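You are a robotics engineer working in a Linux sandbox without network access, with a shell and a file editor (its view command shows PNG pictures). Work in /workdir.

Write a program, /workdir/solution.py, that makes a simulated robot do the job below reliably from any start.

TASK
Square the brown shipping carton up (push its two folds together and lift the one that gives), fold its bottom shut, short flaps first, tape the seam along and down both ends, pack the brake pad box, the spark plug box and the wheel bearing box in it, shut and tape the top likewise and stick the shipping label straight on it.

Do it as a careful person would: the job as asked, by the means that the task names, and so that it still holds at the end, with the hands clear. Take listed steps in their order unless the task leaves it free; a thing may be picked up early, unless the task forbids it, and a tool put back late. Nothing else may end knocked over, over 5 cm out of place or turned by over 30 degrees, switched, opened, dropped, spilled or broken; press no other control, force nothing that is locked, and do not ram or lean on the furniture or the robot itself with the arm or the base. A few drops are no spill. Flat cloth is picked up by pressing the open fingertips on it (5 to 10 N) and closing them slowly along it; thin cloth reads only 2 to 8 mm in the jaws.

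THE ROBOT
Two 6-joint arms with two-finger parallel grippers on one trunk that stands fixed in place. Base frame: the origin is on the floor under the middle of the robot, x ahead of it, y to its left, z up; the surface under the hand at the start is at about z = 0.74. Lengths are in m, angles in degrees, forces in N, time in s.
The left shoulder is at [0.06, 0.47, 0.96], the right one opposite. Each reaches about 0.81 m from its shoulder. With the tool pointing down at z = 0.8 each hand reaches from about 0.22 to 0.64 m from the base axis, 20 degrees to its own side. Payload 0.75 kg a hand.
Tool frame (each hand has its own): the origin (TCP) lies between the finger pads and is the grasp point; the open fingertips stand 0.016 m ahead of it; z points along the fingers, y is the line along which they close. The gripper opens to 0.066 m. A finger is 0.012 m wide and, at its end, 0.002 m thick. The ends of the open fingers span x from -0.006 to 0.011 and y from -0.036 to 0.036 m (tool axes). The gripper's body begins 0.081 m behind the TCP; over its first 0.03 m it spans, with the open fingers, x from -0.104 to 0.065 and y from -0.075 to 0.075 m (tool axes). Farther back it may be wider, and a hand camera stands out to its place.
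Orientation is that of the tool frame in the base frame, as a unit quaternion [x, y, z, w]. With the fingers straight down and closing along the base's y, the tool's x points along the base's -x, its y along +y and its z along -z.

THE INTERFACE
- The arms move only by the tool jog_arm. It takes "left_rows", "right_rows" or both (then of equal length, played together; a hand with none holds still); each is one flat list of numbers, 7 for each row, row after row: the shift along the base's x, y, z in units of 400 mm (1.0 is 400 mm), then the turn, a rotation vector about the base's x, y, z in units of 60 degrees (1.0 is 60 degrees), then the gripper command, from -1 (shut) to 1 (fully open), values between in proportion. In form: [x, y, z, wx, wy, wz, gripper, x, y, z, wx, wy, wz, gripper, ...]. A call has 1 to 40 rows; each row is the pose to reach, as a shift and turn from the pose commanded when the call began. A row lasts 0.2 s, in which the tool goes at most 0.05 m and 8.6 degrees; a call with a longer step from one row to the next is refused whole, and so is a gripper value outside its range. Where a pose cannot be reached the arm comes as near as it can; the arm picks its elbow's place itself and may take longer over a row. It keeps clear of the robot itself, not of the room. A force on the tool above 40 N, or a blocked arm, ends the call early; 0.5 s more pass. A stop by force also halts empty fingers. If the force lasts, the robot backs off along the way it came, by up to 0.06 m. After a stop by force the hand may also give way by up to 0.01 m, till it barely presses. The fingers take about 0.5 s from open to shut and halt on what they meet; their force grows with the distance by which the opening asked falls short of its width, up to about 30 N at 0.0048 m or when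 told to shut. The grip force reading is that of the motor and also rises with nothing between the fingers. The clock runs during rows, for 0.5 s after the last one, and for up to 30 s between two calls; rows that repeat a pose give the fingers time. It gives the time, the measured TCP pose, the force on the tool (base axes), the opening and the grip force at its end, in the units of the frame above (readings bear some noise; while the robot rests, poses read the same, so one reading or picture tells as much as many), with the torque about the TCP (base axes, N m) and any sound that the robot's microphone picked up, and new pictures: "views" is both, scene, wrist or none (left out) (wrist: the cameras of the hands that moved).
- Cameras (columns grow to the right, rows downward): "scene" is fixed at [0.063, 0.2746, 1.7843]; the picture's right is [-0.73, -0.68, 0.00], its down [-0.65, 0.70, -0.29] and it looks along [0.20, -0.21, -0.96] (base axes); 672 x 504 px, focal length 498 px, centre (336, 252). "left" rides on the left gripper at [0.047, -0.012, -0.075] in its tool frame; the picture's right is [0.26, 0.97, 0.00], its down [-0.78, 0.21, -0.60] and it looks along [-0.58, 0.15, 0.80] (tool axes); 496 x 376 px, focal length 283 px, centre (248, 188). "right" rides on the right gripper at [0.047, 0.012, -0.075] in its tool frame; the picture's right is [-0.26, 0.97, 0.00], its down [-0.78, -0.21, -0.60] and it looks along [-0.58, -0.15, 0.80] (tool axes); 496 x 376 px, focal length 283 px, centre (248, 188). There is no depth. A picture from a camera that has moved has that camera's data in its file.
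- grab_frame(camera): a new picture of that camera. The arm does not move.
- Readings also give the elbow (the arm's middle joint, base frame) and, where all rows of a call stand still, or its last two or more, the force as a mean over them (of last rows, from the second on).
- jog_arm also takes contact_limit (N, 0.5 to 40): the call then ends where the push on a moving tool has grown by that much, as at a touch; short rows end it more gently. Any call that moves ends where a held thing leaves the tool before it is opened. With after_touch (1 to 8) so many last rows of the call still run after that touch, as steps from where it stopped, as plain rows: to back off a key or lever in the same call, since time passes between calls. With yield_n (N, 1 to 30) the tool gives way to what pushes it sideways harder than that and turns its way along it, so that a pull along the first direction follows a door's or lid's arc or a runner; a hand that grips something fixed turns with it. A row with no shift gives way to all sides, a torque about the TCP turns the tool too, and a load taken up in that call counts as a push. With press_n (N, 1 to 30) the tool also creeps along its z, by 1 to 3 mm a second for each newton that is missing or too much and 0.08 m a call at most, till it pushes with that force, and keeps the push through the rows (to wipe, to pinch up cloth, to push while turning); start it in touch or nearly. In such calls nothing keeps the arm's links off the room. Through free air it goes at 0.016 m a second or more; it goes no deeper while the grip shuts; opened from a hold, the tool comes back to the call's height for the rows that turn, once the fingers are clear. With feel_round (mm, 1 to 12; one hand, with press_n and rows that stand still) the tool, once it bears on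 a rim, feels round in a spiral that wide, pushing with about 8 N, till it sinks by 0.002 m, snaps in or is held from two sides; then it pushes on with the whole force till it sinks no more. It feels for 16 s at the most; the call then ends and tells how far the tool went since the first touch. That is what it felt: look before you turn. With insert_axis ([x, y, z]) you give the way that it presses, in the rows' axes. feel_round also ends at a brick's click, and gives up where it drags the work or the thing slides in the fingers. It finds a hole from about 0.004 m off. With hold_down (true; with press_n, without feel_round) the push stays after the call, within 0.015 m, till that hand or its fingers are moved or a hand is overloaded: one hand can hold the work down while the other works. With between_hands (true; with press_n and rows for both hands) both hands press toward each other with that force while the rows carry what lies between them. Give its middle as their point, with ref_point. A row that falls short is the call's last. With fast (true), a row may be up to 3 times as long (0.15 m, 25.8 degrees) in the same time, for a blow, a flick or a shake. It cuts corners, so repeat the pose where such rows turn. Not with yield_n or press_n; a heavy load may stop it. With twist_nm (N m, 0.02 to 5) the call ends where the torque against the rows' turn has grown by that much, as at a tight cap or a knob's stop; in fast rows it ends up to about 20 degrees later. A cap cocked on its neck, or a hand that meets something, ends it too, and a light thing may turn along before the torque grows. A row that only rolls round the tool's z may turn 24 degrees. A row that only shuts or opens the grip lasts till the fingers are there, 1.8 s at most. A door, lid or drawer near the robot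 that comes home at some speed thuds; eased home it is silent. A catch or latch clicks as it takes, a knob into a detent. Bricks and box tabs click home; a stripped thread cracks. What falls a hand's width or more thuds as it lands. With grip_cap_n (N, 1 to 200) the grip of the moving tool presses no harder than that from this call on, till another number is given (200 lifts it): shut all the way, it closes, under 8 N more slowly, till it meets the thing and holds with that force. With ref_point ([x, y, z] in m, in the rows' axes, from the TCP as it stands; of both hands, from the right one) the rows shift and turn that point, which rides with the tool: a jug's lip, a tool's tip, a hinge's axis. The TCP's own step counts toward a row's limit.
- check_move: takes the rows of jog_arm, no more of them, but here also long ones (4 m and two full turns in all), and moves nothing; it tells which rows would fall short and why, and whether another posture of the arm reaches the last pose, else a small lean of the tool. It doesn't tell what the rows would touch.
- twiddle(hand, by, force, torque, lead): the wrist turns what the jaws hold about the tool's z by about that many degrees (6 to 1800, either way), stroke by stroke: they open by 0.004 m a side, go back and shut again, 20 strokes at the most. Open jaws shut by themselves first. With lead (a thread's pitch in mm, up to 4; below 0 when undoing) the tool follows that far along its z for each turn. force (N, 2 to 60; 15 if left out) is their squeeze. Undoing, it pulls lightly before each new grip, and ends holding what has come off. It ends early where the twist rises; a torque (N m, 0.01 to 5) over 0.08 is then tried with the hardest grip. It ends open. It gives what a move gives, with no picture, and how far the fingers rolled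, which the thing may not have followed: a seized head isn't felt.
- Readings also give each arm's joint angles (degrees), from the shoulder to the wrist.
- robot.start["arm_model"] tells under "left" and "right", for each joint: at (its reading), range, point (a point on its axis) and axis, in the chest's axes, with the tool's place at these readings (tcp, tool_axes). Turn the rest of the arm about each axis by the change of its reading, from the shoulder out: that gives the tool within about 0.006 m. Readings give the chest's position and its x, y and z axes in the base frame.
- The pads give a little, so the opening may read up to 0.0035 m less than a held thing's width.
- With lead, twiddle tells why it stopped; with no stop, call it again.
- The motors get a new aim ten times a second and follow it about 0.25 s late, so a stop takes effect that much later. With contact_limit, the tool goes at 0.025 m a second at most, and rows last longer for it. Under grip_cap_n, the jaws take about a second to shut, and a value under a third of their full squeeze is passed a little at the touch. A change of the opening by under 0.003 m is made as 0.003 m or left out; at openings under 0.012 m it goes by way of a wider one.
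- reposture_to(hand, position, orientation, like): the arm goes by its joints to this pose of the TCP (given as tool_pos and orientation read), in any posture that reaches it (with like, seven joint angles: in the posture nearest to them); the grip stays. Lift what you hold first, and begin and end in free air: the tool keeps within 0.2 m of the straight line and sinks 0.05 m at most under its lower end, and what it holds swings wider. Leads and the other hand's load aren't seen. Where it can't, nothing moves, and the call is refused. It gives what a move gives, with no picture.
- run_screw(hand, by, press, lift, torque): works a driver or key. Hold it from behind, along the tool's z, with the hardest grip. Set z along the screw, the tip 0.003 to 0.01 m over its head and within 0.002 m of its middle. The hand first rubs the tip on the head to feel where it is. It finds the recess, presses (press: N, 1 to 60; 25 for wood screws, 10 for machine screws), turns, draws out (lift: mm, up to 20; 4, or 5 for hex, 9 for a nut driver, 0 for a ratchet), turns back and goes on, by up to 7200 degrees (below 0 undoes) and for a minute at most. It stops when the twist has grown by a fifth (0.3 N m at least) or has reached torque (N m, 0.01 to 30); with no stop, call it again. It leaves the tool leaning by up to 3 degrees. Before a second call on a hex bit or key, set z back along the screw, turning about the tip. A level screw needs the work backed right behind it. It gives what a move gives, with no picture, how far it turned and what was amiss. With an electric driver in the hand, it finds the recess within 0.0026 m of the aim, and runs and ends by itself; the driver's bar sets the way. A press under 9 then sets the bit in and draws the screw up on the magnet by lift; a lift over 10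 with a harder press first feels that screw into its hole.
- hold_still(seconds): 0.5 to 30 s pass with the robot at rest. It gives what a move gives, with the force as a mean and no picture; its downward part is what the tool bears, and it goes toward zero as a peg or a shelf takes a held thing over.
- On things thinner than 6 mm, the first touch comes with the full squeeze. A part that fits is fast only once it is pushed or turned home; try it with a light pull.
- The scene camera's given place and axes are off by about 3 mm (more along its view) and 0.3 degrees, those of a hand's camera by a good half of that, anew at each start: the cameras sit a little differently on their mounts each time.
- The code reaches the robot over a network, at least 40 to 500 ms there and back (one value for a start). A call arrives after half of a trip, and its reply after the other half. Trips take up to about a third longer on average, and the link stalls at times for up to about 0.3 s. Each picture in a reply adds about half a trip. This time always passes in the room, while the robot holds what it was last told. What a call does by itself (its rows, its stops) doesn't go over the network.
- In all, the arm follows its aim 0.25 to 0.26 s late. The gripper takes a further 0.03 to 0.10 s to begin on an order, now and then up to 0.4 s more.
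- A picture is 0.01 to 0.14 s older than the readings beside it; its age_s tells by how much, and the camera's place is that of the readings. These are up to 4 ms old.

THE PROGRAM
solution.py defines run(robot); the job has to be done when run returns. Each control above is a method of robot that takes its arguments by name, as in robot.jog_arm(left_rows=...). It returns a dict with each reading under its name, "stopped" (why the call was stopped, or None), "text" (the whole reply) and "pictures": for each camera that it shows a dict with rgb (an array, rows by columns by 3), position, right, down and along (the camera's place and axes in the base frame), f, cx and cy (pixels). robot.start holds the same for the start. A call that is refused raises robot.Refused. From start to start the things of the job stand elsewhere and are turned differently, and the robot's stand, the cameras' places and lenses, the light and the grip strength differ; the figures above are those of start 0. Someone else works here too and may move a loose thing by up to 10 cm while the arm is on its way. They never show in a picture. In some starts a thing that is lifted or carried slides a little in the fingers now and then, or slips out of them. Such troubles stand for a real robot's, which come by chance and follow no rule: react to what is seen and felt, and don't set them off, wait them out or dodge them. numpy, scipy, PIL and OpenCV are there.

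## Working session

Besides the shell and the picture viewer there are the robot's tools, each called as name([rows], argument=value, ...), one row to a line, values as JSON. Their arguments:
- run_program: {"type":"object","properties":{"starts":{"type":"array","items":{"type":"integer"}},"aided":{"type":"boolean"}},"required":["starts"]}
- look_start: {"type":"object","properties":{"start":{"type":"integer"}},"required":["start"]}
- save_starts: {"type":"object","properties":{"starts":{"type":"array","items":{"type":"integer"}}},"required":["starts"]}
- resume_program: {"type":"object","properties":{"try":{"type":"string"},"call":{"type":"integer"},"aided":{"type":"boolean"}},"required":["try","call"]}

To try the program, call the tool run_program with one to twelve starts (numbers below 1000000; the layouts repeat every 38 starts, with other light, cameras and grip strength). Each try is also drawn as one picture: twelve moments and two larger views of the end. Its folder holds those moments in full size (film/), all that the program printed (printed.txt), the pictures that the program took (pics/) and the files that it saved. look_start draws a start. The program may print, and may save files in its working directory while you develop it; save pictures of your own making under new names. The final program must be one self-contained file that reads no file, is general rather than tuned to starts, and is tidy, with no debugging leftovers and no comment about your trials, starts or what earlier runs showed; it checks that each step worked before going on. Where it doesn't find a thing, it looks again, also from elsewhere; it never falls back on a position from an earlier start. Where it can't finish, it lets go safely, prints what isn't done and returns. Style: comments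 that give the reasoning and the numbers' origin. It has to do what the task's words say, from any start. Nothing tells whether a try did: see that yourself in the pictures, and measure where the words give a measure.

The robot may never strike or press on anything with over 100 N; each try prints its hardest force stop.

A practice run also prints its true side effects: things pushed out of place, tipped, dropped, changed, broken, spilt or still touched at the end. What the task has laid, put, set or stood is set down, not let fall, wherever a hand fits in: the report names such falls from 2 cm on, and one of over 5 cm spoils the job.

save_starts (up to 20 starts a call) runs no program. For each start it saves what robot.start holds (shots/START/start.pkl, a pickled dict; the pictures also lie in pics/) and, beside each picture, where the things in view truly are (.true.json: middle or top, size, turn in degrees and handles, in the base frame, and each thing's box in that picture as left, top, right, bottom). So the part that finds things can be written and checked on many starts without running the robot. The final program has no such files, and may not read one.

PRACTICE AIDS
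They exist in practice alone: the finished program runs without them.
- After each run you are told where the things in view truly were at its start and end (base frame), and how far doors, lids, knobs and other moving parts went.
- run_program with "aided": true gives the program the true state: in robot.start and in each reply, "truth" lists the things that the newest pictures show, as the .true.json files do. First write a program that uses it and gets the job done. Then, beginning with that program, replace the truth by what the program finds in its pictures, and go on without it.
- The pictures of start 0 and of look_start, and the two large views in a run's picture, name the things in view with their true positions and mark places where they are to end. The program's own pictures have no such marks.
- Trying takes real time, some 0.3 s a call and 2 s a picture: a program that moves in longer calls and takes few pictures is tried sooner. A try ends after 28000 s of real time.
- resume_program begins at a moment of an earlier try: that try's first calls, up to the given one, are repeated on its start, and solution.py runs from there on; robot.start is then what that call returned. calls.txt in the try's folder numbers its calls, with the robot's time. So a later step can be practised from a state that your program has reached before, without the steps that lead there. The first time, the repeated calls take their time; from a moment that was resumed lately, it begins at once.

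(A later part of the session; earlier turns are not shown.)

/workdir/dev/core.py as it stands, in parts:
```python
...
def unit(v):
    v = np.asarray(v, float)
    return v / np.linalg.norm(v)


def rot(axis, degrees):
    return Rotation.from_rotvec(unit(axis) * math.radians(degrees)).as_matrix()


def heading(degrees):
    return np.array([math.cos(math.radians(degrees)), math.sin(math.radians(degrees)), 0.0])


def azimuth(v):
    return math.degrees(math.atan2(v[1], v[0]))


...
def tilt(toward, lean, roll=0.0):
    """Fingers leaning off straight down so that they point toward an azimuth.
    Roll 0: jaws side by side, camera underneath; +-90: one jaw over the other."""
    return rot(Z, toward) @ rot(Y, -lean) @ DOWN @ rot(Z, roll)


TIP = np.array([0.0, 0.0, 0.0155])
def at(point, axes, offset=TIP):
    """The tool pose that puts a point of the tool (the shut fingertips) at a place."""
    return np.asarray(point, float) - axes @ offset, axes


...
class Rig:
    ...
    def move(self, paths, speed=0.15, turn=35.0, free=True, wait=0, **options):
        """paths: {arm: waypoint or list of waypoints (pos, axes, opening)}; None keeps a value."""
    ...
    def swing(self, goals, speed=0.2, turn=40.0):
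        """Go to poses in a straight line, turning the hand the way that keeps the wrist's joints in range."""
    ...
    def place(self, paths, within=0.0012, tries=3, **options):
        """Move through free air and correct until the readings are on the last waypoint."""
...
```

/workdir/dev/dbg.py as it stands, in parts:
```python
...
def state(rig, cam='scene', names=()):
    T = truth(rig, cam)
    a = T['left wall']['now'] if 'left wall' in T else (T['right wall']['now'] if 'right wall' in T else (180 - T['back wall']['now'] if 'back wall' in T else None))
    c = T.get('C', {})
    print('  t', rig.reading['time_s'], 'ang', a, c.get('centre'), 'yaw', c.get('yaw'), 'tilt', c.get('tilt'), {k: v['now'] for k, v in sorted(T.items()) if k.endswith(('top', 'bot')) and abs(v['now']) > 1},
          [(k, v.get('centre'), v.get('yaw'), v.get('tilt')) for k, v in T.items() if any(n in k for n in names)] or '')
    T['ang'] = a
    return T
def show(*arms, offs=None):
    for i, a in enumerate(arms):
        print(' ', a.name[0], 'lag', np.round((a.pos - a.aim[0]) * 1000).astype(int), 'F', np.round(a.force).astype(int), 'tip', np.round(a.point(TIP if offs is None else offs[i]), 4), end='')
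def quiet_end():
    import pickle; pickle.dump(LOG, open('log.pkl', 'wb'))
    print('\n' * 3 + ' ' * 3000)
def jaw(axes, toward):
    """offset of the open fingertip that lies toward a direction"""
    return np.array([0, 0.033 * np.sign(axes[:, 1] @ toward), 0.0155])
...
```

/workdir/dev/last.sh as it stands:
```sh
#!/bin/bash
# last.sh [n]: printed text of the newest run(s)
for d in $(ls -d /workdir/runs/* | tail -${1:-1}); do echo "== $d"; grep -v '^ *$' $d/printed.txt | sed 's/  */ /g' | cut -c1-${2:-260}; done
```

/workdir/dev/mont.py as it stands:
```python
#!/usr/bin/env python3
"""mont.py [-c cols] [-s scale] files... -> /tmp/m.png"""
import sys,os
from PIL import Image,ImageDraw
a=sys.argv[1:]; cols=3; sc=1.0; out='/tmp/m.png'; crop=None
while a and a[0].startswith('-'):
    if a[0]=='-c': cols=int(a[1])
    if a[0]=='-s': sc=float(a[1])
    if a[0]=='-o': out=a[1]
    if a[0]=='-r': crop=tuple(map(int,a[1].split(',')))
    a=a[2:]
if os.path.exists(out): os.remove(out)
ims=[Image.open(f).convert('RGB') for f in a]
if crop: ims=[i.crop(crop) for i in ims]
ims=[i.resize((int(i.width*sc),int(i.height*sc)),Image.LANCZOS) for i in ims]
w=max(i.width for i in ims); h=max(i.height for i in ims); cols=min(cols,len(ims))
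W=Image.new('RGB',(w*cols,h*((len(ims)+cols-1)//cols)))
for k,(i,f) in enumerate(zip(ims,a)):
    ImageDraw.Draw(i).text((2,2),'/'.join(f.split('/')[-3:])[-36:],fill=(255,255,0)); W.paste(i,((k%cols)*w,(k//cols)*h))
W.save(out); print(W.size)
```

```bash
cd /workdir; dev/last.sh; d=$(ls -d runs/* | tail -1); python dev/mont.py -c 4 -s 0.8 -r 100,40,540,400 $(ls $d/pics/*scene.png | sed -n '4,12p;14p;16p;18p')
```

```text
== /workdir/runs/030_start14
0.7399775175808017 0.7419104317589105
 l lag [ 0 -1 0] F [-5 18 0] tip [0.3986 0.2245 0.743 ] r lag [-4 1 -5] F [ 1 -15 -4] tip [ 0.394 -0.1831 0.7637] t 13.4 ang 6.4 [0.408, 0.106, 0.742] yaw -91.0 tilt 0 {} 
 l lag [0 1 0] F [1 3 2] tip [0.3977 0.1661 0.7422] r lag [-2 0 -2] F [4 0 0] tip [ 0.3959 -0.1844 0.8732] t 17.4 ang 48.4 [0.41, 0.05, 0.742] yaw -91.0 tilt 0 {} 
 l lag [-1 1 -2] F [ 4 1 -6] tip [0.3148 0.166 0.7667] r lag [-2 1 -4] F [ 5 -1 -1] tip [ 0.3381 -0.1745 0.9004] t 20.9 ang 54.1 [0.329, 0.049, 0.762] yaw -91.0 tilt 8 {} 
 l lag [-3 -1 -3] F [ 2 1 -6] tip [0.3312 0.1644 0.8133] r lag [-3 2 -2] F [-4 -3 2] tip [ 0.4013 -0.1683 0.9362] t 23.9 ang 59.8 [0.344, 0.047, 0.804] yaw -91.0 tilt 25 {} 
 l lag [-2 -1 -1] F [-2 3 -5] tip [0.3659 0.1638 0.8533] r lag [-5 3 -2] F [-6 -4 0] tip [ 0.4731 -0.1623 0.9458] t 26.8 ang 65.9 [0.373, 0.047, 0.84] yaw -94.0 tilt 43 {} 
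 l lag [-1 -1 -1] F [-2 5 -4] tip [0.4067 0.164 0.878 ] r lag [-4 5 2] F [-8 -4 1] tip [ 0.5418 -0.1551 0.9313] t 29.5 ang 70.0 [0.408, 0.046, 0.866] yaw -95.0 tilt 60 {} 
CLIP 3 ('right', array([15., 72., 12., 51., 92., 93.]))
 l lag [-1 -2 2] F [-6 3 1] tip [0.432 0.1629 0.8889] r lag [-20 5 69] F [-4 -4 0] tip [ 0.5648 -0.1501 0.9527] t 32.5 ang 72.8 [0.42, 0.042, 0.876] yaw -98.0 tilt 90 {'front top': 1.2} 
CLIP 1 ('right', array([16., 72., 12., 50., 93., 95.]))
 l lag [-1 -2 0] F [-3 3 1] tip [0.4017 0.1622 0.8873] r lag [-4 5 -4] F [ 9 0 -2] tip [ 0.4755 -0.161 0.8832] t 35.9 ang 80.1 [0.363, 0.046, 0.876] yaw -111.0 tilt 90 {} 
 l lag [-2 -2 -1] F [ 6 0 -2] tip [0.381 0.1366 0.8861] r lag [-5 5 -5] F [ 8 2 -2] tip [ 0.4304 -0.1458 0.8826] t 37.9 ang 98.3 [0.324, 0.029, 0.876] yaw -120.0 tilt 90 {} 
 l lag [-3 -2 1] F [-4 4 1] tip [0.3798 0.1165 0.8882] r lag [-5 6 0] F [-6 -4 1] tip [ 0.4217 -0.1279 0.8866] t 39.4 ang 112.8 [0.315, 0.014, 0.878] yaw -125.0 tilt 89 {} 
 l lag [-3 -2 1] F [-4 5 1] tip [0.3796 0.0959 0.8881] r lag [-5 6 0] F [-7 -4 0] tip [ 0.4088 -0.1078 0.8866] t 41.1 ang 127.0 [0.307, 0.001, 0.877] yaw -130.0 tilt 88 {} 
 l lag [-1 0 -1] F [ 5 -4 -2] tip [0.3817 0.1182 0.8857] r lag [ 1 -2 0] F [-7 -4 1] tip [ 0.4281 -0.135 0.8871] t 42.8 ang 108.8 [0.321, 0.015, 0.879] yaw -124.0 tilt 90 {} 
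 l lag [-1 0 -2] F [ 4 -2 -2] tip [0.3816 0.139 0.8855] r lag [0 0 1] F [-7 -2 0] tip [ 0.4356 -0.1508 0.8878] t 44.6 ang 94.0 [0.33, 0.032, 0.876] yaw -119.0 tilt 90 {} 
 l lag [-1 -1 -1] F [ 5 -3 -2] tip [0.3819 0.1484 0.8859] r lag [-1 0 1] F [-8 -2 0] tip [ 0.4393 -0.1736 0.8877] t 46.2 ang 84.2 [0.335, 0.035, 0.876] yaw -116.0 tilt 90 {} 
 l lag [0 0 0] F [ 5 -3 -2] tip [0.3827 0.1694 0.8867] r lag [-1 0 1] F [-8 -2 1] tip [ 0.4397 -0.1909 0.8875] t 47.7 ang 84.2 [0.335, 0.035, 0.876] yaw -116.0 tilt 90 {} 
 l lag [ 0 -1 0] F [ 5 -2 -2] tip [0.3828 0.1892 0.8865] r lag [-1 1 0] F [-7 -3 1] tip [ 0.4333 -0.2027 0.8873] t 49.2 ang 84.2 [0.335, 0.035, 0.876] yaw -116.0 tilt 90 {} 
 t 49.2 ang 84.2 [0.335, 0.035, 0.876] yaw -116.0 tilt 90 {} 
(1408, 864)
```

View /tmp/m.png

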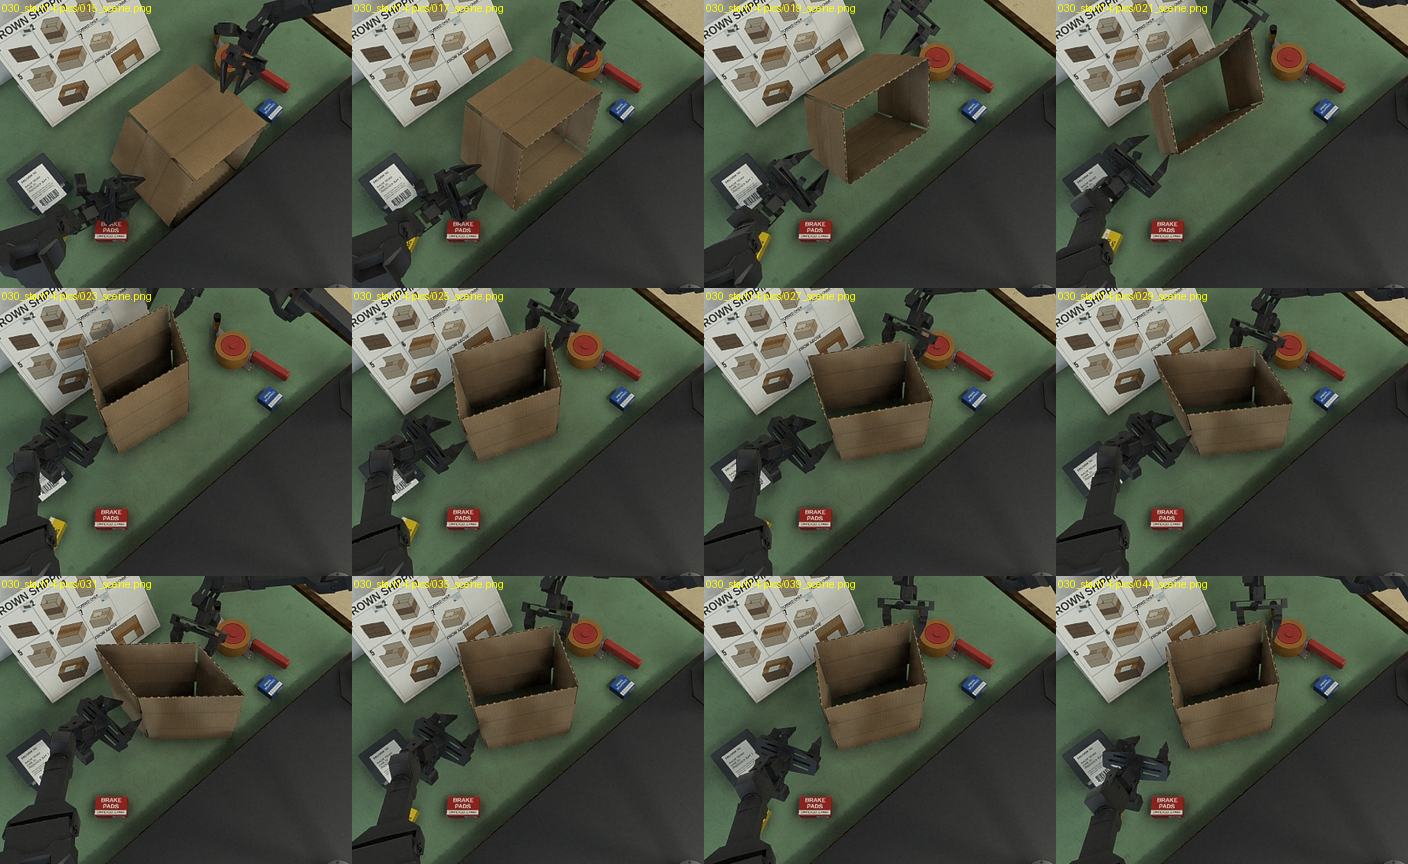

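```bash
cd /workdir
cat >> dev/dbg.py <<'E'
def tframe(rig, T=None):
    """true middle, seam azimuth (left end -> right end) and corner angle of the standing carton"""
    T = T or state(rig)
    i = T['inside']; yaw = i['yaw']; a = T['ang']
    c = np.array(i['top']); 
    if 'left wall' in T and 'right wall' in T: c[:2] = (np.array(T['left wall']['centre']) + T['right wall']['centre'])[:2] / 2
    else: c = c + 0.085 * math.cos(math.radians(a)) * heading(yaw)
    return c * [1, 1, 0], yaw, a
E
sed -n 26,34p runs/030_start14/calls.txt
cat > dev/e13.py <<'E'
def run(robot):
    rig=Rig(robot); L,R=rig.arms
    oL=jaw(tilt(-90,25,-90),Y); oR=jaw(tilt(90,22,90),-Y); ell=0.147
    def go(seq,fn,speed=0.05,turn=20,**kw):
        w=[fn(*s) for s in seq]; rig.move({L:[x[0] for x in w],R:[x[1] for x in w]},speed=speed,free=False,turn=turn,**kw); show(L,R); return state(rig)
    def tip(xe,yA,phi,a,leanL,leanR,pitch,yaw=0,F=3):
        Fr=rot(Z,yaw)@rot(Y,phi); t=math.radians(a)
        A=np.array([xe,yA,0.74])+Fr@[-ell,0,0.003]; C=A+Fr@[0,-0.24-0.17*math.cos(t),0.17*math.sin(t)]; d=unit(A-C)
        return at(A,Fr@tilt(-90,leanL,-90)@rot(Y,-pitch),oL)+(None,-F*d),at(C,Fr@tilt(90,leanR,90)@rot(Y,-pitch),oR)+(None,F*d)
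    go([(0.36,0.10,90,126,130,35,40,-35)],tip)
    go([(0.33,0.12,90,100,125,40,40,-15,0),(0.32,0.13,90,85,120,45,40,-8,0),(0.32,0.16,90,40,120,45,40,0,0)],tip)
    rig.move({L:(L.pos+0.03*Y+0.17*Z,),R:(R.pos-0.03*Y+0.17*Z,)})
    c,yaw,a=tframe(rig); print(c,yaw,a); u=heading(yaw)
    def short(ang,lean,r=0.055,off=0.004):
        out=[]
        for s in (-1,1):
            t=math.radians(ang); o=s*u
            P=c+0.12*o+0.923*Z+r*(math.cos(t)*Z-math.sin(t)*o)+off*(math.sin(t)*Z+math.cos(t)*o)
            out.append(at(P,tilt(azimuth(-o),lean,0))+(0.0,))
        return out
    w=short(0,45,0.065,0.03); rig.swing({L:w[0],R:w[1]}); rig.place({L:w[0],R:w[1]})
    go([(0,45,0.065),(15,45,0.065),(30,45,0.065)],short)
    go([(45,40,0.06),(60,35),(75,30),(90,25)],short)
    go([(75,30),(60,30),(45,35),(30,35)],short)
    go([(45,35),(60,35),(75,30),(90,25),(105,20,0.05),(120,15,0.05)],short)
    go([(135,10,0.05)],short)
    go([(120,15,0.05),(105,15,0.05),(90,15,0.05),(60,15,0.05)],short)
    quiet_end()
E
cat dev/core.py dev/dbg.py dev/e13.py > solution.py
```

```text
26 39.4 s jog_arm
27 39.7 s grab_frame
28 41.1 s jog_arm
29 41.2 s grab_frame
30 42.8 s jog_arm
31 43.0 s grab_frame
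32 44.6 s jog_arm
33 44.8 s grab_frame
34 46.2 s jog_arm
```

resume_program(try="030_start14", call=28, aided=true)

```text
start 14: the program ran to its end; ended at 74 s after 23 calls; force stops 0; side effects: sp carton back bottom is still touched; sp carton front bottom is still touched; picture: runs/031_start14/film.png
truly, at the start (base frame, m): brown shipping carton middle [0.408, 0.105, 0.742], turned -90.0 degrees; brake pad box middle [0.298, 0.289, 0.755], turned -132.0 degrees; brown shipping carton inside top [0.363, 0.105, 0.828], turned -90.0 degrees; spark plug box middle [0.37, 0.435, 0.752], turned 118.0 degrees; wheel bearing box middle [0.273, -0.29, 0.752], turned -84.0 degrees; shipping label middle [0.493, 0.355, 0.815], turned -90.0 degrees; brown shipping carton back bottom flap middle [0.314, -0.065, 0.752], turned to 0.0 degrees (shut 90.0, open 0.0); label feeder middle [0.519, 0.355, 0.777], turned -90.0 degrees; brown shipping carton back wall middle [0.408, -0.065, 0.752], turned to 178.0 degrees (shut 90.0, open 0.0); brown shipping carton front bottom flap middle [0.314, 0.105, 0.742], turned to 0.0 degrees (shut 90.0, open 0.0); brown shipping carton left bottom flap middle [0.318, 0.14, 0.749], turned to 0.0 degrees (shut 90.0, open 0.0); brown shipping carton left wall middle [0.408, 0.14, 0.749], turned to 2.0 degrees (shut 90.0, open 0.0); brown shipping carton back top flap middle [0.502, -0.065, 0.752], turned to 0.0 degrees (shut 90.0, open 0.0); brown shipping carton front top flap middle [0.502, 0.105, 0.742], turned to 0.0 degrees (shut 90.0, open 0.0); brown shipping carton left top flap middle [0.498, 0.14, 0.749], turned to 0.0 degrees (shut 90.0, open 0.0); red tape gun middle [0.432, -0.331, 0.769], turned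 10.0 degrees
truly, at the end (base frame, m): brown shipping carton middle [0.336, -0.049, 0.877], turned -31.0 degrees; brake pad box middle [0.298, 0.289, 0.755], turned -132.0 degrees; spark plug box middle [0.37, 0.435, 0.752], turned 118.0 degrees; wheel bearing box middle [0.273, -0.29, 0.752], turned -84.0 degrees; shipping label middle [0.493, 0.355, 0.815], turned -90.0 degrees; brown shipping carton front bottom flap middle [0.336, -0.049, 0.971], turned to -0.3 degrees (shut 90.0, open 0.0); brown shipping carton left bottom flap middle [0.317, 0.037, 0.967], turned to 2.9 degrees (shut 90.0, open 0.0); brown shipping carton back bottom flap middle [0.502, -0.002, 0.97], turned to 0.8 degrees (shut 90.0, open 0.0); brown shipping carton left wall middle [0.316, 0.038, 0.877], turned to 46.0 degrees (shut 90.0, open 0.0); brown shipping carton back wall middle [0.502, -0.002, 0.876], turned to 134.0 degrees (shut 90.0, open 0.0); brown shipping carton right bottom flap middle [0.522, -0.089, 0.967], turned to 0.7 degrees (shut 90.0, open 0.0); brown shipping carton right wall middle [0.522, -0.09, 0.877], turned to 46.0 degrees (shut 90.0, open 0.0); brown shipping carton front top flap middle [0.335, -0.05, 0.784], turned to -0.5 degrees (shut 90.0, open 0.0); brown shipping carton left top flap middle [0.315, 0.038, 0.787], turned to -0.0 degrees (shut 90.0, open 0.0); brown shipping carton back top flap middle [0.501, -0.004, 0.783], turned to 1.3 degrees (shut 90.0, open 0.0); brown shipping carton right top flap middle [0.521, -0.09, 0.787], turned to -0.0 degrees (shut 90.0, open 0.0)
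truly, parts that move: brown shipping carton back bottom flap turns from 90 (shut) to 0 (open) degrees: 0 at the start, -1.4 to 0.8 on the way, 0.8 at the end; brown shipping carton back wall turns from 90 (shut) to 0 (open) degrees: 178 at the start, 45 to 178 on the way, 134 at the end; brown shipping carton front bottom flap turns from 90 (shut) to 0 (open) degrees: 0 at the start, -2.4 to 0 on the way, -0.3 at the end; brown shipping carton left bottom flap turns from 90 (shut) to 0 (open) degrees: 0 at the start, 0 to 6.2 on the way, 2.9 at the end; brown shipping carton left wall turns from 90 (shut) to 0 (open) degrees: 2 at the start, 2 to 135 on the way, 46 at the end; brown shipping carton back top flap turns from 90 (shut) to 0 (open) degrees: 0 at the start, -0.4 to 1.6 on the way, 1.3 at the end; brown shipping carton front top flap turns from 90 (shut) to 0 (open) degrees: 0 at the start, -1.2 to 1.3 on the way, -0.5 at the end; brown shipping carton left top flap turns from 90 (shut) to 0 (open) degrees: 0 at the start, 0 to 0 on the way, -0 at the end
```

```bash
cd /workdir; dev/last.sh; d=$(ls -d runs/* | tail -1); python dev/mont.py -c 4 -s 0.9 -r 100,20,540,400 $(ls $d/pics/*scene.png | tail -8)
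```

```text
== /workdir/runs/031_start14
 l lag [ 1 -6 -2] F [ 6 0 -3] tip [0.3959 0.0956 0.8853] r lag [-5 8 -5] F [ 6 0 -2] tip [ 0.4209 -0.0764 0.8816] t 42.1 ang 135.0 [0.289, -0.002, 0.876] yaw -131.0 tilt 90 {} 
 l lag [-1 -6 -1] F [ 4 -4 -2] tip [0.3503 0.1704 0.8863] r lag [-2 5 -5] F [ 8 3 -2] tip [ 0.4536 -0.1822 0.8817] t 46.1 ang 90.5 [0.301, 0.007, 0.876] yaw -103.0 tilt 90 {} 
 t 48.2 ang 90.5 [0.301, 0.007, 0.876] yaw -103.0 tilt 90 {} 
[ 0.3865 -0.0115 0. ] -103.0 90.5
 l lag [1 2 1] F [-4 4 0] tip [0.4076 0.0788 0.9824] r lag [0 0 1] F [-3 -4 -1] tip [ 0.3663 -0.1001 0.9818] t 61.1 ang 48.6 [0.301, 0.027, 0.876] yaw -72.0 tilt 90 {'back bot': -1.4, 'front bot': -2.4, 'left bot': 6.2, 'right bot': 3.5} 
 l lag [3 2 3] F [-5 6 0] tip [0.4039 0.0539 0.9298] r lag [1 0 2] F [-3 -6 0] tip [ 0.3725 -0.075 0.9286] t 63.7 ang 29.7 [0.313, 0.03, 0.876] yaw -59.0 tilt 90 {'back bot': -1.3, 'front bot': -2.2, 'left bot': 3.9, 'right bot': 2.6} 
 l lag [ 0 0 -4] F [ 6 -5 0] tip [0.408 0.0819 0.9688] r lag [1 1 0] F [4 4 0] tip [ 0.3658 -0.1039 0.9727] t 66.2 ang 50.4 [0.309, 0.006, 0.884] yaw -55.0 tilt 86 {'back bot': -1.3, 'front bot': -1.2, 'left bot': 3.7, 'right bot': 1.4} 
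 l lag [ 2 -4 22] F [-7 8 15] tip [0.4054 0.0568 0.9236] r lag [ 1 -1 2] F [-4 -6 0] tip [ 0.3704 -0.0852 0.9034] t 69.7 ang 32.3 [0.317, 0.008, 0.876] yaw -48.0 tilt 90 {'front bot': -1.1, 'left bot': 2.9, 'right bot': 1.3} 
 l lag [ 4 -5 22] F [-2 7 12] tip [0.4097 0.062 0.9125] r lag [ 4 -2 8] F [-6 -8 6] tip [ 0.3718 -0.0928 0.8981] t 71.0 ang 32.4 [0.318, 0.008, 0.877] yaw -48.0 tilt 90 {'back top': 1.6, 'front bot': -1.3, 'front top': -1.2, 'left bot': 3.1} 
 l lag [-1 -1 -4] F [ 0 -1 -3] tip [0.4032 0.0645 0.9476] r lag [ 0 -1 -2] F [ 1 0 -4] tip [ 0.3689 -0.0887 0.9494] t 73.8 ang 45.9 [0.335, -0.049, 0.877] yaw -31.0 tilt 90 {'back top': 1.3, 'left bot': 2.9} 
(1584, 684)
```

View /tmp/m.png

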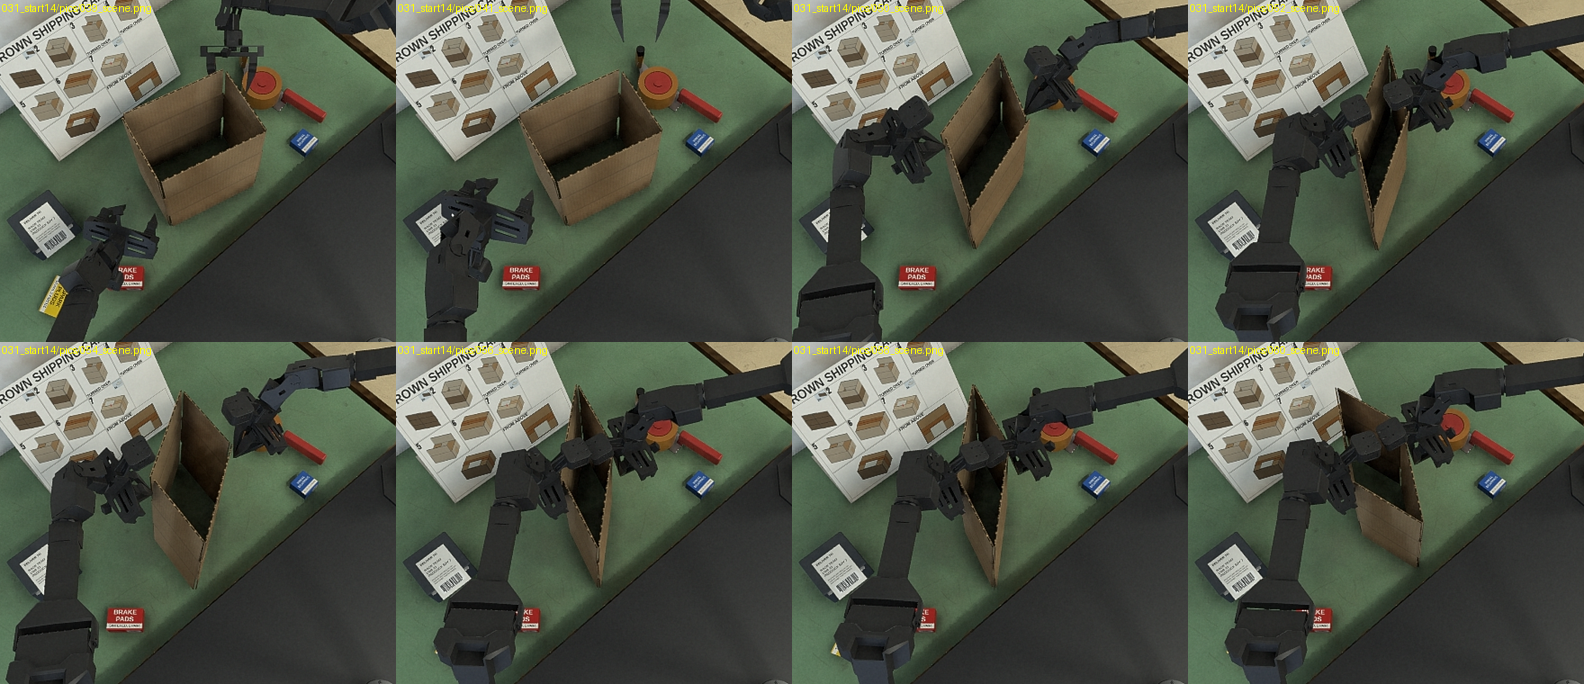

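```bash
cd /workdir
sed -n 28,38p runs/031_start14/calls.txt
cat > dev/e13.py <<'E'
def run(robot):
    rig=Rig(robot); L,R=rig.arms
    def go(seq,fn,speed=0.05,turn=20,**kw):
        w=[fn(*s) for s in seq]; rig.move({L:[x[0] for x in w],R:[x[1] for x in w]},speed=speed,free=False,turn=turn,**kw); show(L,R); return state(rig)
    c,yaw,a=tframe(rig); print(c,yaw,a); u=heading(yaw); H=0.9235
    def edge(ang,lean,back=0.02,F=3,up=0):
        out=[]
        for s in (-1,1):
            t=math.radians(ang); o=s*u
            P=c+0.122*o+(H+up)*Z+0.086*(math.cos(t)*Z-math.sin(t)*o)
            out.append(at(P,tilt(azimuth(-o),lean,0),TIP+[0.006+0.344*back,0,-back])+(0.0,-F*Z))
        return out
    def short(ang,lean,r=0.055,F=2,off=0.004):
        out=[]
        for s in (-1,1):
            t=math.radians(ang); o=s*u; n=math.sin(t)*Z+math.cos(t)*o
            P=c+0.12*o+H*Z+r*(math.cos(t)*Z-math.sin(t)*o)+off*n
            out.append(at(P,tilt(azimuth(-o),lean,0),TIP+[0.006*(ang+lean>90),0,0])+(0.0,-F*n))
        return out
    w=edge(0,72,0.02,0,0.04); rig.swing({L:w[0],R:w[1]}); w=edge(0,72,0.02,0,0.01); rig.place({L:w[0],R:w[1]}); state(rig)
    go([(0,72,0.02,0),(0,72,0.02,4)],edge,speed=0.02)
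    go([(10,72,0.02,4)],edge,speed=0.03)
    go([(20,72,0.015,4),(30,70,0.01,3)],edge)
    go([(45,60,0.075),(60,50,0.07)],short)
    go([(75,40,0.065),(90,30,0.06)],short)
    go([(75,40,0.06,0),(60,40,0.06,0),(45,40,0.06,0),(30,45,0.06,0)],short)
    go([(45,40,0.06),(60,40,0.06),(75,35),(90,25),(105,20,0.05),(120,15,0.05)],short)
    go([(135,10,0.05)],short)
    go([(120,15,0.05,0),(105,15,0.05,0),(90,15,0.05,0),(60,15,0.05,0)],short)
    quiet_end()
E
cat dev/core.py dev/dbg.py dev/e13.py > solution.py
```

```text
28 41.1 s jog_arm
29 42.1 s jog_arm
30 42.3 s grab_frame
31 46.1 s jog_arm
32 46.2 s grab_frame
33 48.2 s jog_arm
34 48.4 s grab_frame
35 54.2 s jog_arm
36 56.3 s jog_arm
37 57.2 s jog_arm
38 58.0 s jog_arm
```

resume_program(try="031_start14", call=34, aided=true)

```text
start 14: the program ran to its end; ended at 82 s after 24 calls; force stops 2, the hardest at 47 N; side effects: sp carton left bottom is still touched; sp carton right bottom is still touched; picture: runs/032_start14/film.png
truly, at the start (base frame, m): brown shipping carton middle [0.408, 0.105, 0.742], turned -90.0 degrees; brake pad box middle [0.298, 0.289, 0.755], turned -132.0 degrees; brown shipping carton inside top [0.363, 0.105, 0.828], turned -90.0 degrees; spark plug box middle [0.37, 0.435, 0.752], turned 118.0 degrees; wheel bearing box middle [0.273, -0.29, 0.752], turned -84.0 degrees; shipping label middle [0.493, 0.355, 0.815], turned -90.0 degrees; brown shipping carton back bottom flap middle [0.314, -0.065, 0.752], turned to 0.0 degrees (shut 90.0, open 0.0); label feeder middle [0.519, 0.355, 0.777], turned -90.0 degrees; brown shipping carton back wall middle [0.408, -0.065, 0.752], turned to 178.0 degrees (shut 90.0, open 0.0); brown shipping carton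 front bottom flap middle [0.314, 0.105, 0.742], turned to 0.0 degrees (shut 90.0, open 0.0); brown shipping carton left bottom flap middle [0.318, 0.14, 0.749], turned to 0.0 degrees (shut 90.0, open 0.0); brown shipping carton left wall middle [0.408, 0.14, 0.749], turned to 2.0 degrees (shut 90.0, open 0.0); brown shipping carton back top flap middle [0.502, -0.065, 0.752], turned to 0.0 degrees (shut 90.0, open 0.0); brown shipping carton front top flap middle [0.502, 0.105, 0.742], turned to 0.0 degrees (shut 90.0, open 0.0); brown shipping carton left top flap middle [0.498, 0.14, 0.749], turned to 0.0 degrees (shut 90.0, open 0.0); red tape gun middle [0.432, -0.331, 0.769], turned 10.0 degrees
truly, at the end (base frame, m): brown shipping carton middle [0.302, 0.008, 0.876], turned -99.0 degrees; brake pad box middle [0.298, 0.289, 0.755], turned -132.0 degrees; brown shipping carton inside top [0.388, -0.005, 0.921], turned -99.0 degrees; wheel bearing box middle [0.273, -0.29, 0.752], turned -84.0 degrees; shipping label middle [0.493, 0.355, 0.815], turned -90.0 degrees; brown shipping carton right bottom flap middle [0.369, -0.128, 0.966], turned to 8.2 degrees (shut 90.0, open 0.0); brown shipping carton left bottom flap middle [0.404, 0.101, 0.966], turned to 7.7 degrees (shut 90.0, open 0.0); brown shipping carton right wall middle [0.367, -0.134, 0.876], turned to 84.2 degrees (shut 90.0, open 0.0); brown shipping carton left wall middle [0.406, 0.107, 0.877], turned to 84.2 degrees (shut 90.0, open 0.0); brown shipping carton front bottom flap middle [0.302, 0.008, 0.97], turned to 0.0 degrees (shut 90.0, open 0.0); brown shipping carton back bottom flap middle [0.471, -0.036, 0.97], turned to -0.2 degrees (shut 90.0, open 0.0); brown shipping carton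 back wall middle [0.47, -0.036, 0.877], turned to 95.8 degrees (shut 90.0, open 0.0); brown shipping carton right top flap middle [0.367, -0.134, 0.787], turned to -0.0 degrees (shut 90.0, open 0.0); brown shipping carton left top flap middle [0.406, 0.107, 0.787], turned to -0.0 degrees (shut 90.0, open 0.0); brown shipping carton front top flap middle [0.304, 0.008, 0.783], turned to 2.5 degrees (shut 90.0, open 0.0); brown shipping carton back top flap middle [0.471, -0.036, 0.783], turned to -0.6 degrees (shut 90.0, open 0.0)
truly, parts that move: brown shipping carton back bottom flap turns from 90 (shut) to 0 (open) degrees: 0 at the start, -0.2 to 0 on the way, -0.2 at the end; brown shipping carton back wall turns from 90 (shut) to 0 (open) degrees: 178 at the start, 45 to 178 on the way, 95.8 at the end; brown shipping carton front bottom flap turns from 90 (shut) to 0 (open) degrees: 0 at the start, 0 to 0 on the way, 0 at the end; brown shipping carton left bottom flap turns from 90 (shut) to 0 (open) degrees: 0 at the start, 0 to 57.6 on the way, 7.7 at the end; brown shipping carton left wall turns from 90 (shut) to 0 (open) degrees: 2 at the start, 2 to 135 on the way, 84.2 at the end; brown shipping carton back top flap turns from 90 (shut) to 0 (open) degrees: 0 at the start, -7.6 to 1.6 on the way, -0.6 at the end; brown shipping carton front top flap turns from 90 (shut) to 0 (open) degrees: 0 at the start, -1.2 to 9.4 on the way, 2.5 at the end; brown shipping carton left top flap turns from 90 (shut) to 0 (open) degrees: 0 at the start, 0 to 0 on the way, -0 at the end
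```

```bash
cd /workdir; dev/last.sh; d=$(ls -d runs/* | tail -1); python dev/mont.py -c 4 -s 0.9 -r 100,20,540,400 $(ls $d/pics/*scene.png | tail -9 | sed -n '1p;3,9p')
```

```text
== /workdir/runs/032_start14
 t 48.4 ang 90.5 [0.301, 0.007, 0.876] yaw -103.0 tilt 90 {} 
[ 0.3865 -0.0115 0. ] -103.0 90.5
 t 58.9 ang 90.5 [0.301, 0.007, 0.876] yaw -103.0 tilt 90 {'front top': 1.2} 
 l lag [ 0 0 -7] F [ 0 -1 4] tip [0.4082 0.085 1.0089] r lag [ 0 0 -1] F [1 0 7] tip [ 0.3639 -0.1083 1.015 ] t 60.8 ang 90.5 [0.301, 0.007, 0.876] yaw -103.0 tilt 90 {'front top': 1.2} 
 l lag [ 1 3 -6] F [-5 4 1] tip [0.4066 0.0731 1.0083] r lag [ 1 -1 -1] F [-4 -4 5] tip [ 0.3681 -0.0943 1.0132] t 62.4 ang 90.5 [0.302, 0.007, 0.876] yaw -103.0 tilt 90 {'left bot': 4.3, 'right bot': 9.7} 
 l lag [3 2 1] F [-4 5 6] tip [0.4044 0.0554 1.0051] r lag [2 0 4] F [-3 -4 5] tip [ 0.3736 -0.0766 1.0075] t 64.1 ang 90.5 [0.303, 0.007, 0.876] yaw -103.0 tilt 90 {'back top': 1.3, 'left bot': 14.9, 'right bot': 22.5} 
 l lag [ -4 -12 19] F [-1 -1 11] tip [0.396 0.0321 0.9862] r lag [-2 12 23] F [-1 3 13] tip [ 0.3713 -0.0549 0.9899] t 66.4 ang 90.5 [0.299, 0.008, 0.876] yaw -103.0 tilt 90 {'back top': -2.0, 'front top': 3.1, 'left bot': 33.4, 'right bot': 36.3} 
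 l lag [-18 -28 22] F [ -3 -10 11] tip [0.3808 0.013 0.9528] r lag [-11 29 30] F [ 0 12 13] tip [ 0.3634 -0.035 0.9615] t 68.6 ang 89.3 [0.288, 0.01, 0.876] yaw -103.0 tilt 90 {'back top': -7.6, 'front top': 9.4, 'left bot': 57.6, 'right bot': 54.7} 
 l lag [-4 -9 20] F [ 3 -6 11] tip [0.4041 0.0698 0.9977] r lag [-2 11 26] F [ 2 6 14] tip [ 0.3642 -0.0914 1.0039] t 71.4 ang 88.2 [0.299, 0.008, 0.876] yaw -103.0 tilt 90 {'back top': 1.1, 'front top': 2.2, 'left bot': 5.0, 'right bot': 10.1} 
REMARK 75.1 ['stopped in row 13 (right hand): the force on the tool passed its limit at 40 N (the readings are from after the stop) (hand on the other arm); the commanded pose is now the measured one']
 l lag [0 0 0] F [2 0 0] tip [0.406 0.0272 0.9706] r lag [0 0 0] F [2 2 2] tip [ 0.3807 -0.0567 0.9768] t 75.1 ang 87.7 [0.308, 0.008, 0.876] yaw -101.0 tilt 90 {'back top': 1.4, 'front top': -1.2, 'left bot': 24.3, 'right bot': 25.4} 
REMARK 78.1 ['stopped in row 9 (left hand): the force on the tool passed its limit at 47 N (the readings are from after the stop) (hand on the other arm); the commanded pose is now the measured one']
 l lag [0 0 0] F [0 0 1] tip [0.4198 0.0562 0.9655] r lag [0 0 0] F [3 3 3] tip [ 0.3816 -0.068 0.9621] t 78.1 ang 86.5 [0.312, 0.007, 0.876] yaw -101.0 tilt 90 {'back top': 1.6, 'left bot': 8.1, 'right bot': 20.1} 
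 l lag [-4 -5 10] F [ 0 -2 -2] tip [0.4007 0.0599 0.9621] r lag [ 0 4 12] F [5 7 2] tip [ 0.3694 -0.0839 0.9639] t 81.8 ang 84.2 [0.302, 0.008, 0.876] yaw -99.0 tilt 90 {'front top': 2.5, 'left bot': 7.7, 'right bot': 8.3} 
(1584, 684)
```

View /tmp/m.png

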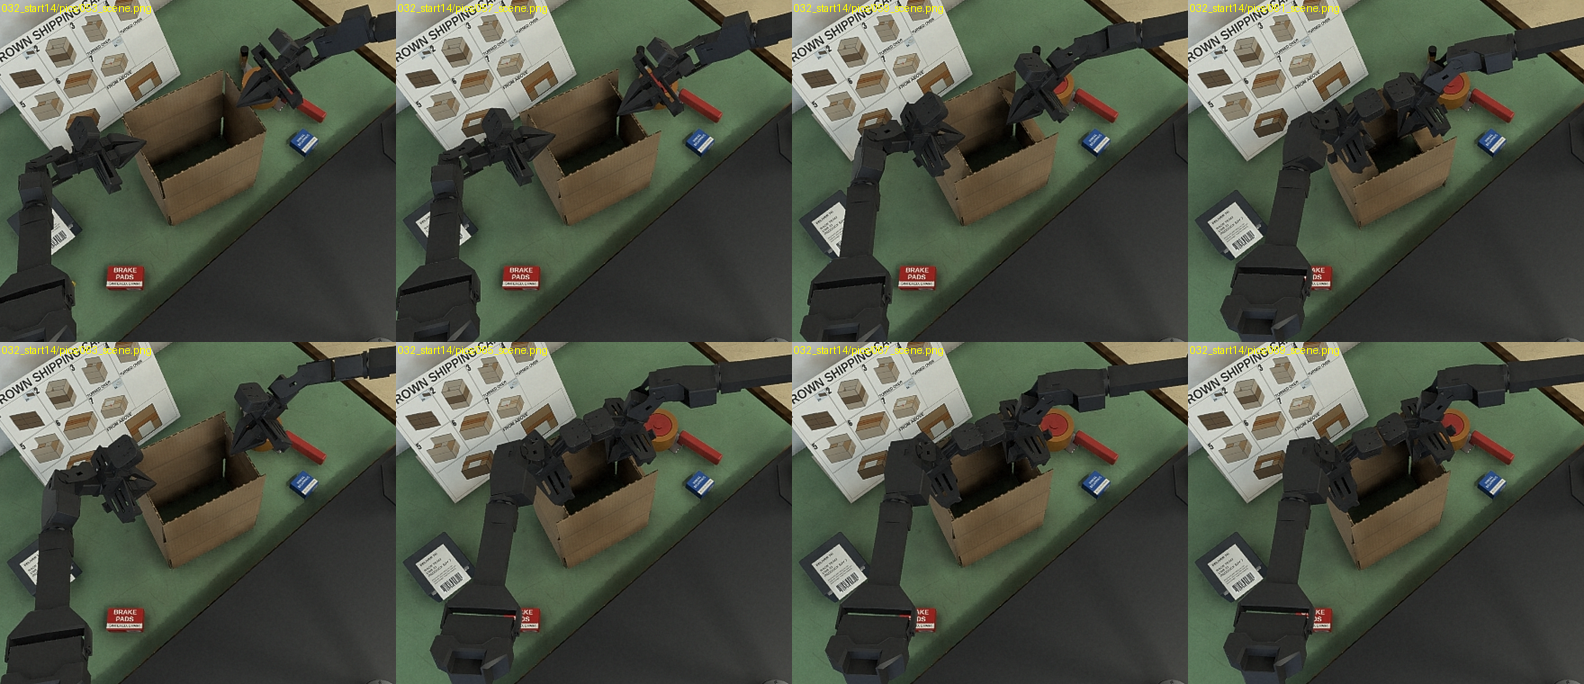

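```bash
cd /workdir; cat > dev/e13.py <<'E'
def run(robot):
    rig=Rig(robot); L,R=rig.arms
    def go(seq,fn,speed=0.05,turn=20,**kw):
        w=[fn(*s) for s in seq]; rig.move({L:[x[0] for x in w],R:[x[1] for x in w]},speed=speed,free=False,turn=turn,**kw); show(L,R); return state(rig)
    c,yaw,a=tframe(rig); print(c,yaw,a); u=heading(yaw); H=0.9235
    def short(ang,lean,r=0.055,F=2,off=0.004):
        out=[]
        for s in (-1,1):
            t=math.radians(ang); o=s*u; n=math.sin(t)*Z+math.cos(t)*o; A=tilt(azimuth(-o),lean,0)
            P=c+0.12*o+H*Z+r*(math.cos(t)*Z-math.sin(t)*o)+off*n
            out.append(at(P,A,TIP+[-0.006*np.clip(5*A[:,0]@n,-1,1),0,0])+(0.0,-F*n))
        return out
    w=short(0,55,0.076,0,0.04); rig.swing({L:w[0],R:w[1]}); w=short(0,55,0.076,0,0.012); rig.place({L:w[0],R:w[1]}); state(rig)
    go([(0,55,0.076,0),(5,55,0.071,2)],short,speed=0.02)
    go([(15,55,0.064)],short,speed=0.03)
    go([(30,50,0.056)],short)
    go([(45,45,0.053),(60,45,0.052)],short)
    go([(75,40,0.052),(90,35,0.052)],short)
    go([(75,40,0.052,0),(60,40,0.052,0),(45,40,0.052,0),(30,45,0.052,0)],short)
    go([(45,40,0.052),(60,40,0.052),(75,35,0.052),(90,30,0.052),(105,25,0.05),(120,22,0.05)],short)
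    go([(135,20,0.05)],short)
    go([(120,22,0.05,0),(105,25,0.05,0),(90,30,0.05,0),(60,35,0.05,0)],short)
    quiet_end()
E
cat dev/core.py dev/dbg.py dev/e13.py > solution.py
```

```text
(no output)
```

resume_program(try="031_start14", call=34, aided=true)

```text
start 14: the program ran to its end; ended at 79 s after 26 calls; force stops 0; side effects: sp carton front bottom is still touched; picture: runs/033_start14/film.png
truly, at the start (base frame, m): brown shipping carton middle [0.408, 0.105, 0.742], turned -90.0 degrees; brake pad box middle [0.298, 0.289, 0.755], turned -132.0 degrees; brown shipping carton inside top [0.363, 0.105, 0.828], turned -90.0 degrees; spark plug box middle [0.37, 0.435, 0.752], turned 118.0 degrees; wheel bearing box middle [0.273, -0.29, 0.752], turned -84.0 degrees; shipping label middle [0.493, 0.355, 0.815], turned -90.0 degrees; brown shipping carton back bottom flap middle [0.314, -0.065, 0.752], turned to 0.0 degrees (shut 90.0, open 0.0); label feeder middle [0.519, 0.355, 0.777], turned -90.0 degrees; brown shipping carton back wall middle [0.408, -0.065, 0.752], turned to 178.0 degrees (shut 90.0, open 0.0); brown shipping carton front bottom flap middle [0.314, 0.105, 0.742], turned to 0.0 degrees (shut 90.0, open 0.0); brown shipping carton left bottom flap middle [0.318, 0.14, 0.749], turned to 0.0 degrees (shut 90.0, open 0.0); brown shipping carton left wall middle [0.408, 0.14, 0.749], turned to 2.0 degrees (shut 90.0, open 0.0); brown shipping carton back top flap middle [0.502, -0.065, 0.752], turned to 0.0 degrees (shut 90.0, open 0.0); brown shipping carton front top flap middle [0.502, 0.105, 0.742], turned to 0.0 degrees (shut 90.0, open 0.0); brown shipping carton left top flap middle [0.498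, 0.14, 0.749], turned to 0.0 degrees (shut 90.0, open 0.0); red tape gun middle [0.432, -0.331, 0.769], turned 10.0 degrees
truly, at the end (base frame, m): brown shipping carton middle [0.333, -0.056, 0.88], turned -37.0 degrees; brake pad box middle [0.298, 0.289, 0.755], turned -132.0 degrees; brown shipping carton inside top [0.386, 0.014, 0.922], turned -37.0 degrees; spark plug box middle [0.37, 0.435, 0.752], turned 118.0 degrees; wheel bearing box middle [0.273, -0.29, 0.752], turned -84.0 degrees; shipping label middle [0.493, 0.355, 0.815], turned -90.0 degrees; brown shipping carton front bottom flap middle [0.334, -0.054, 0.973], turned to 0.5 degrees (shut 90.0, open 0.0); brown shipping carton left bottom flap middle [0.323, 0.038, 0.968], turned to 1.3 degrees (shut 90.0, open 0.0); brown shipping carton back bottom flap middle [0.503, -0.016, 0.97], turned to -1.1 degrees (shut 90.0, open 0.0); brown shipping carton left wall middle [0.321, 0.038, 0.878], turned to 48.9 degrees (shut 90.0, open 0.0); brown shipping carton right bottom flap middle [0.514, -0.109, 0.968], turned to 1.3 degrees (shut 90.0, open 0.0); brown shipping carton back wall middle [0.501, -0.018, 0.876], turned to 131.1 degrees (shut 90.0, open 0.0); brown shipping carton right wall middle [0.513, -0.112, 0.878], turned to 48.9 degrees (shut 90.0, open 0.0); brown shipping carton front top flap middle [0.332, -0.057, 0.786], turned to 0.3 degrees (shut 90.0, open 0.0); brown shipping carton left top flap middle [0.32, 0.036, 0.788], turned to -0.0 degrees (shut 90.0, open 0.0); brown shipping carton back top flap middle [0.5, -0.02, 0.783], turned to -0.2 degrees (shut 90.0, open 0.0)
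truly, parts that move: brown shipping carton back bottom flap turns from 90 (shut) to 0 (open) degrees: 0 at the start, -1.1 to 0 on the way, -1.1 at the end; brown shipping carton back wall turns from 90 (shut) to 0 (open) degrees: 178 at the start, 89.5 to 178 on the way, 131.1 at the end; brown shipping carton front bottom flap turns from 90 (shut) to 0 (open) degrees: 0 at the start, -0.7 to 0.5 on the way, 0.5 at the end; brown shipping carton left bottom flap turns from 90 (shut) to 0 (open) degrees: 0 at the start, 0 to 5.3 on the way, 1.3 at the end; brown shipping carton left wall turns from 90 (shut) to 0 (open) degrees: 2 at the start, 2 to 90.5 on the way, 48.9 at the end; brown shipping carton back top flap turns from 90 (shut) to 0 (open) degrees: 0 at the start, -0.2 to 0.5 on the way, -0.2 at the end; brown shipping carton front top flap turns from 90 (shut) to 0 (open) degrees: 0 at the start, 0 to 1.2 on the way, 0.3 at the end; brown shipping carton left top flap turns from 90 (shut) to 0 (open) degrees: 0 at the start, 0 to 0 on the way, -0 at the end
```

```bash
cd /workdir; dev/last.sh; d=$(ls -d runs/* | tail -1); python dev/mont.py -c 4 -s 0.8 -r 100,20,540,400 $(ls $d/pics/*scene.png | tail -8)
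```

```text
== /workdir/runs/033_start14
 t 48.4 ang 90.5 [0.301, 0.007, 0.876] yaw -103.0 tilt 90 {} 
[ 0.3865 -0.0115 0. ] -103.0 90.5
 t 60.2 ang 90.5 [0.301, 0.007, 0.876] yaw -103.0 tilt 90 {'front top': 1.2} 
 l lag [ 0 -1 0] F [2 1 2] tip [0.4137 0.1053 0.9892] r lag [-1 1 0] F [-4 -3 1] tip [ 0.3582 -0.1285 0.9896] t 62.1 ang 88.2 [0.303, 0.014, 0.876] yaw -103.0 tilt 90 {'front top': 1.2, 'left bot': 4.5, 'right bot': 4.2} 
 l lag [1 0 0] F [2 1 3] tip [0.4121 0.0961 0.9813] r lag [-2 2 0] F [-3 -3 1] tip [ 0.3592 -0.1178 0.9815] t 63.7 ang 63.0 [0.296, 0.032, 0.876] yaw -88.0 tilt 90 {'left bot': 4.4, 'right bot': 4.4} 
 l lag [-1 -1 -1] F [-5 5 0] tip [0.4075 0.0833 0.9692] r lag [-3 2 0] F [-5 -4 0] tip [ 0.3618 -0.1055 0.9697] t 65.0 ang 50.4 [0.301, 0.034, 0.876] yaw -78.0 tilt 90 {'left bot': 3.8, 'right bot': 3.7} 
 l lag [ 1 1 -2] F [-6 5 0] tip [0.4039 0.06 0.9552] r lag [-3 1 -2] F [-5 -5 0] tip [ 0.367 -0.0817 0.955 ] t 66.8 ang 34.8 [0.308, 0.037, 0.876] yaw -65.0 tilt 90 {'left bot': 2.0, 'right bot': 2.4} 
 l lag [ 4 3 -2] F [-6 5 1] tip [0.4046 0.0532 0.9288] r lag [-1 0 -2] F [-2 -4 1] tip [ 0.3716 -0.0733 0.9293] t 68.5 ang 30.1 [0.314, 0.034, 0.876] yaw -61.0 tilt 90 {'left bot': 1.7, 'right bot': 1.6} 
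 l lag [ 1 0 -4] F [ 6 -4 0] tip [0.4108 0.0879 0.9624] r lag [ 0 1 -1] F [4 4 0] tip [ 0.3634 -0.1101 0.9654] t 71.1 ang 50.8 [0.307, 0.015, 0.883] yaw -59.0 tilt 87 {'left bot': 1.5, 'right bot': 1.5} 
 l lag [ 4 -3 19] F [-7 8 17] tip [0.4065 0.0528 0.9231] r lag [ 0 -1 -3] F [-4 -5 0] tip [ 0.3707 -0.0801 0.9016] t 74.5 ang 36.3 [0.321, -0.013, 0.876] yaw -44.0 tilt 90 {'back bot': -1.1, 'left bot': 1.4, 'right bot': 1.3} 
 l lag [ 4 -8 30] F [-1 2 27] tip [0.4076 0.0538 0.9232] r lag [-2 -1 -3] F [0 0 1] tip [ 0.3673 -0.087 0.8903] t 75.8 ang 38.8 [0.321, -0.02, 0.877] yaw -44.0 tilt 90 {'back bot': -1.1, 'left bot': 1.4, 'right bot': 1.3} 
 l lag [ 1 -1 -4] F [ 6 -6 0] tip [0.4051 0.0624 0.9497] r lag [ 0 1 -2] F [4 4 0] tip [ 0.3688 -0.0856 0.9514] t 78.6 ang 48.9 [0.333, -0.055, 0.88] yaw -37.0 tilt 91 {'back bot': -1.1, 'left bot': 1.3, 'right bot': 1.3} 
(1408, 608)
```

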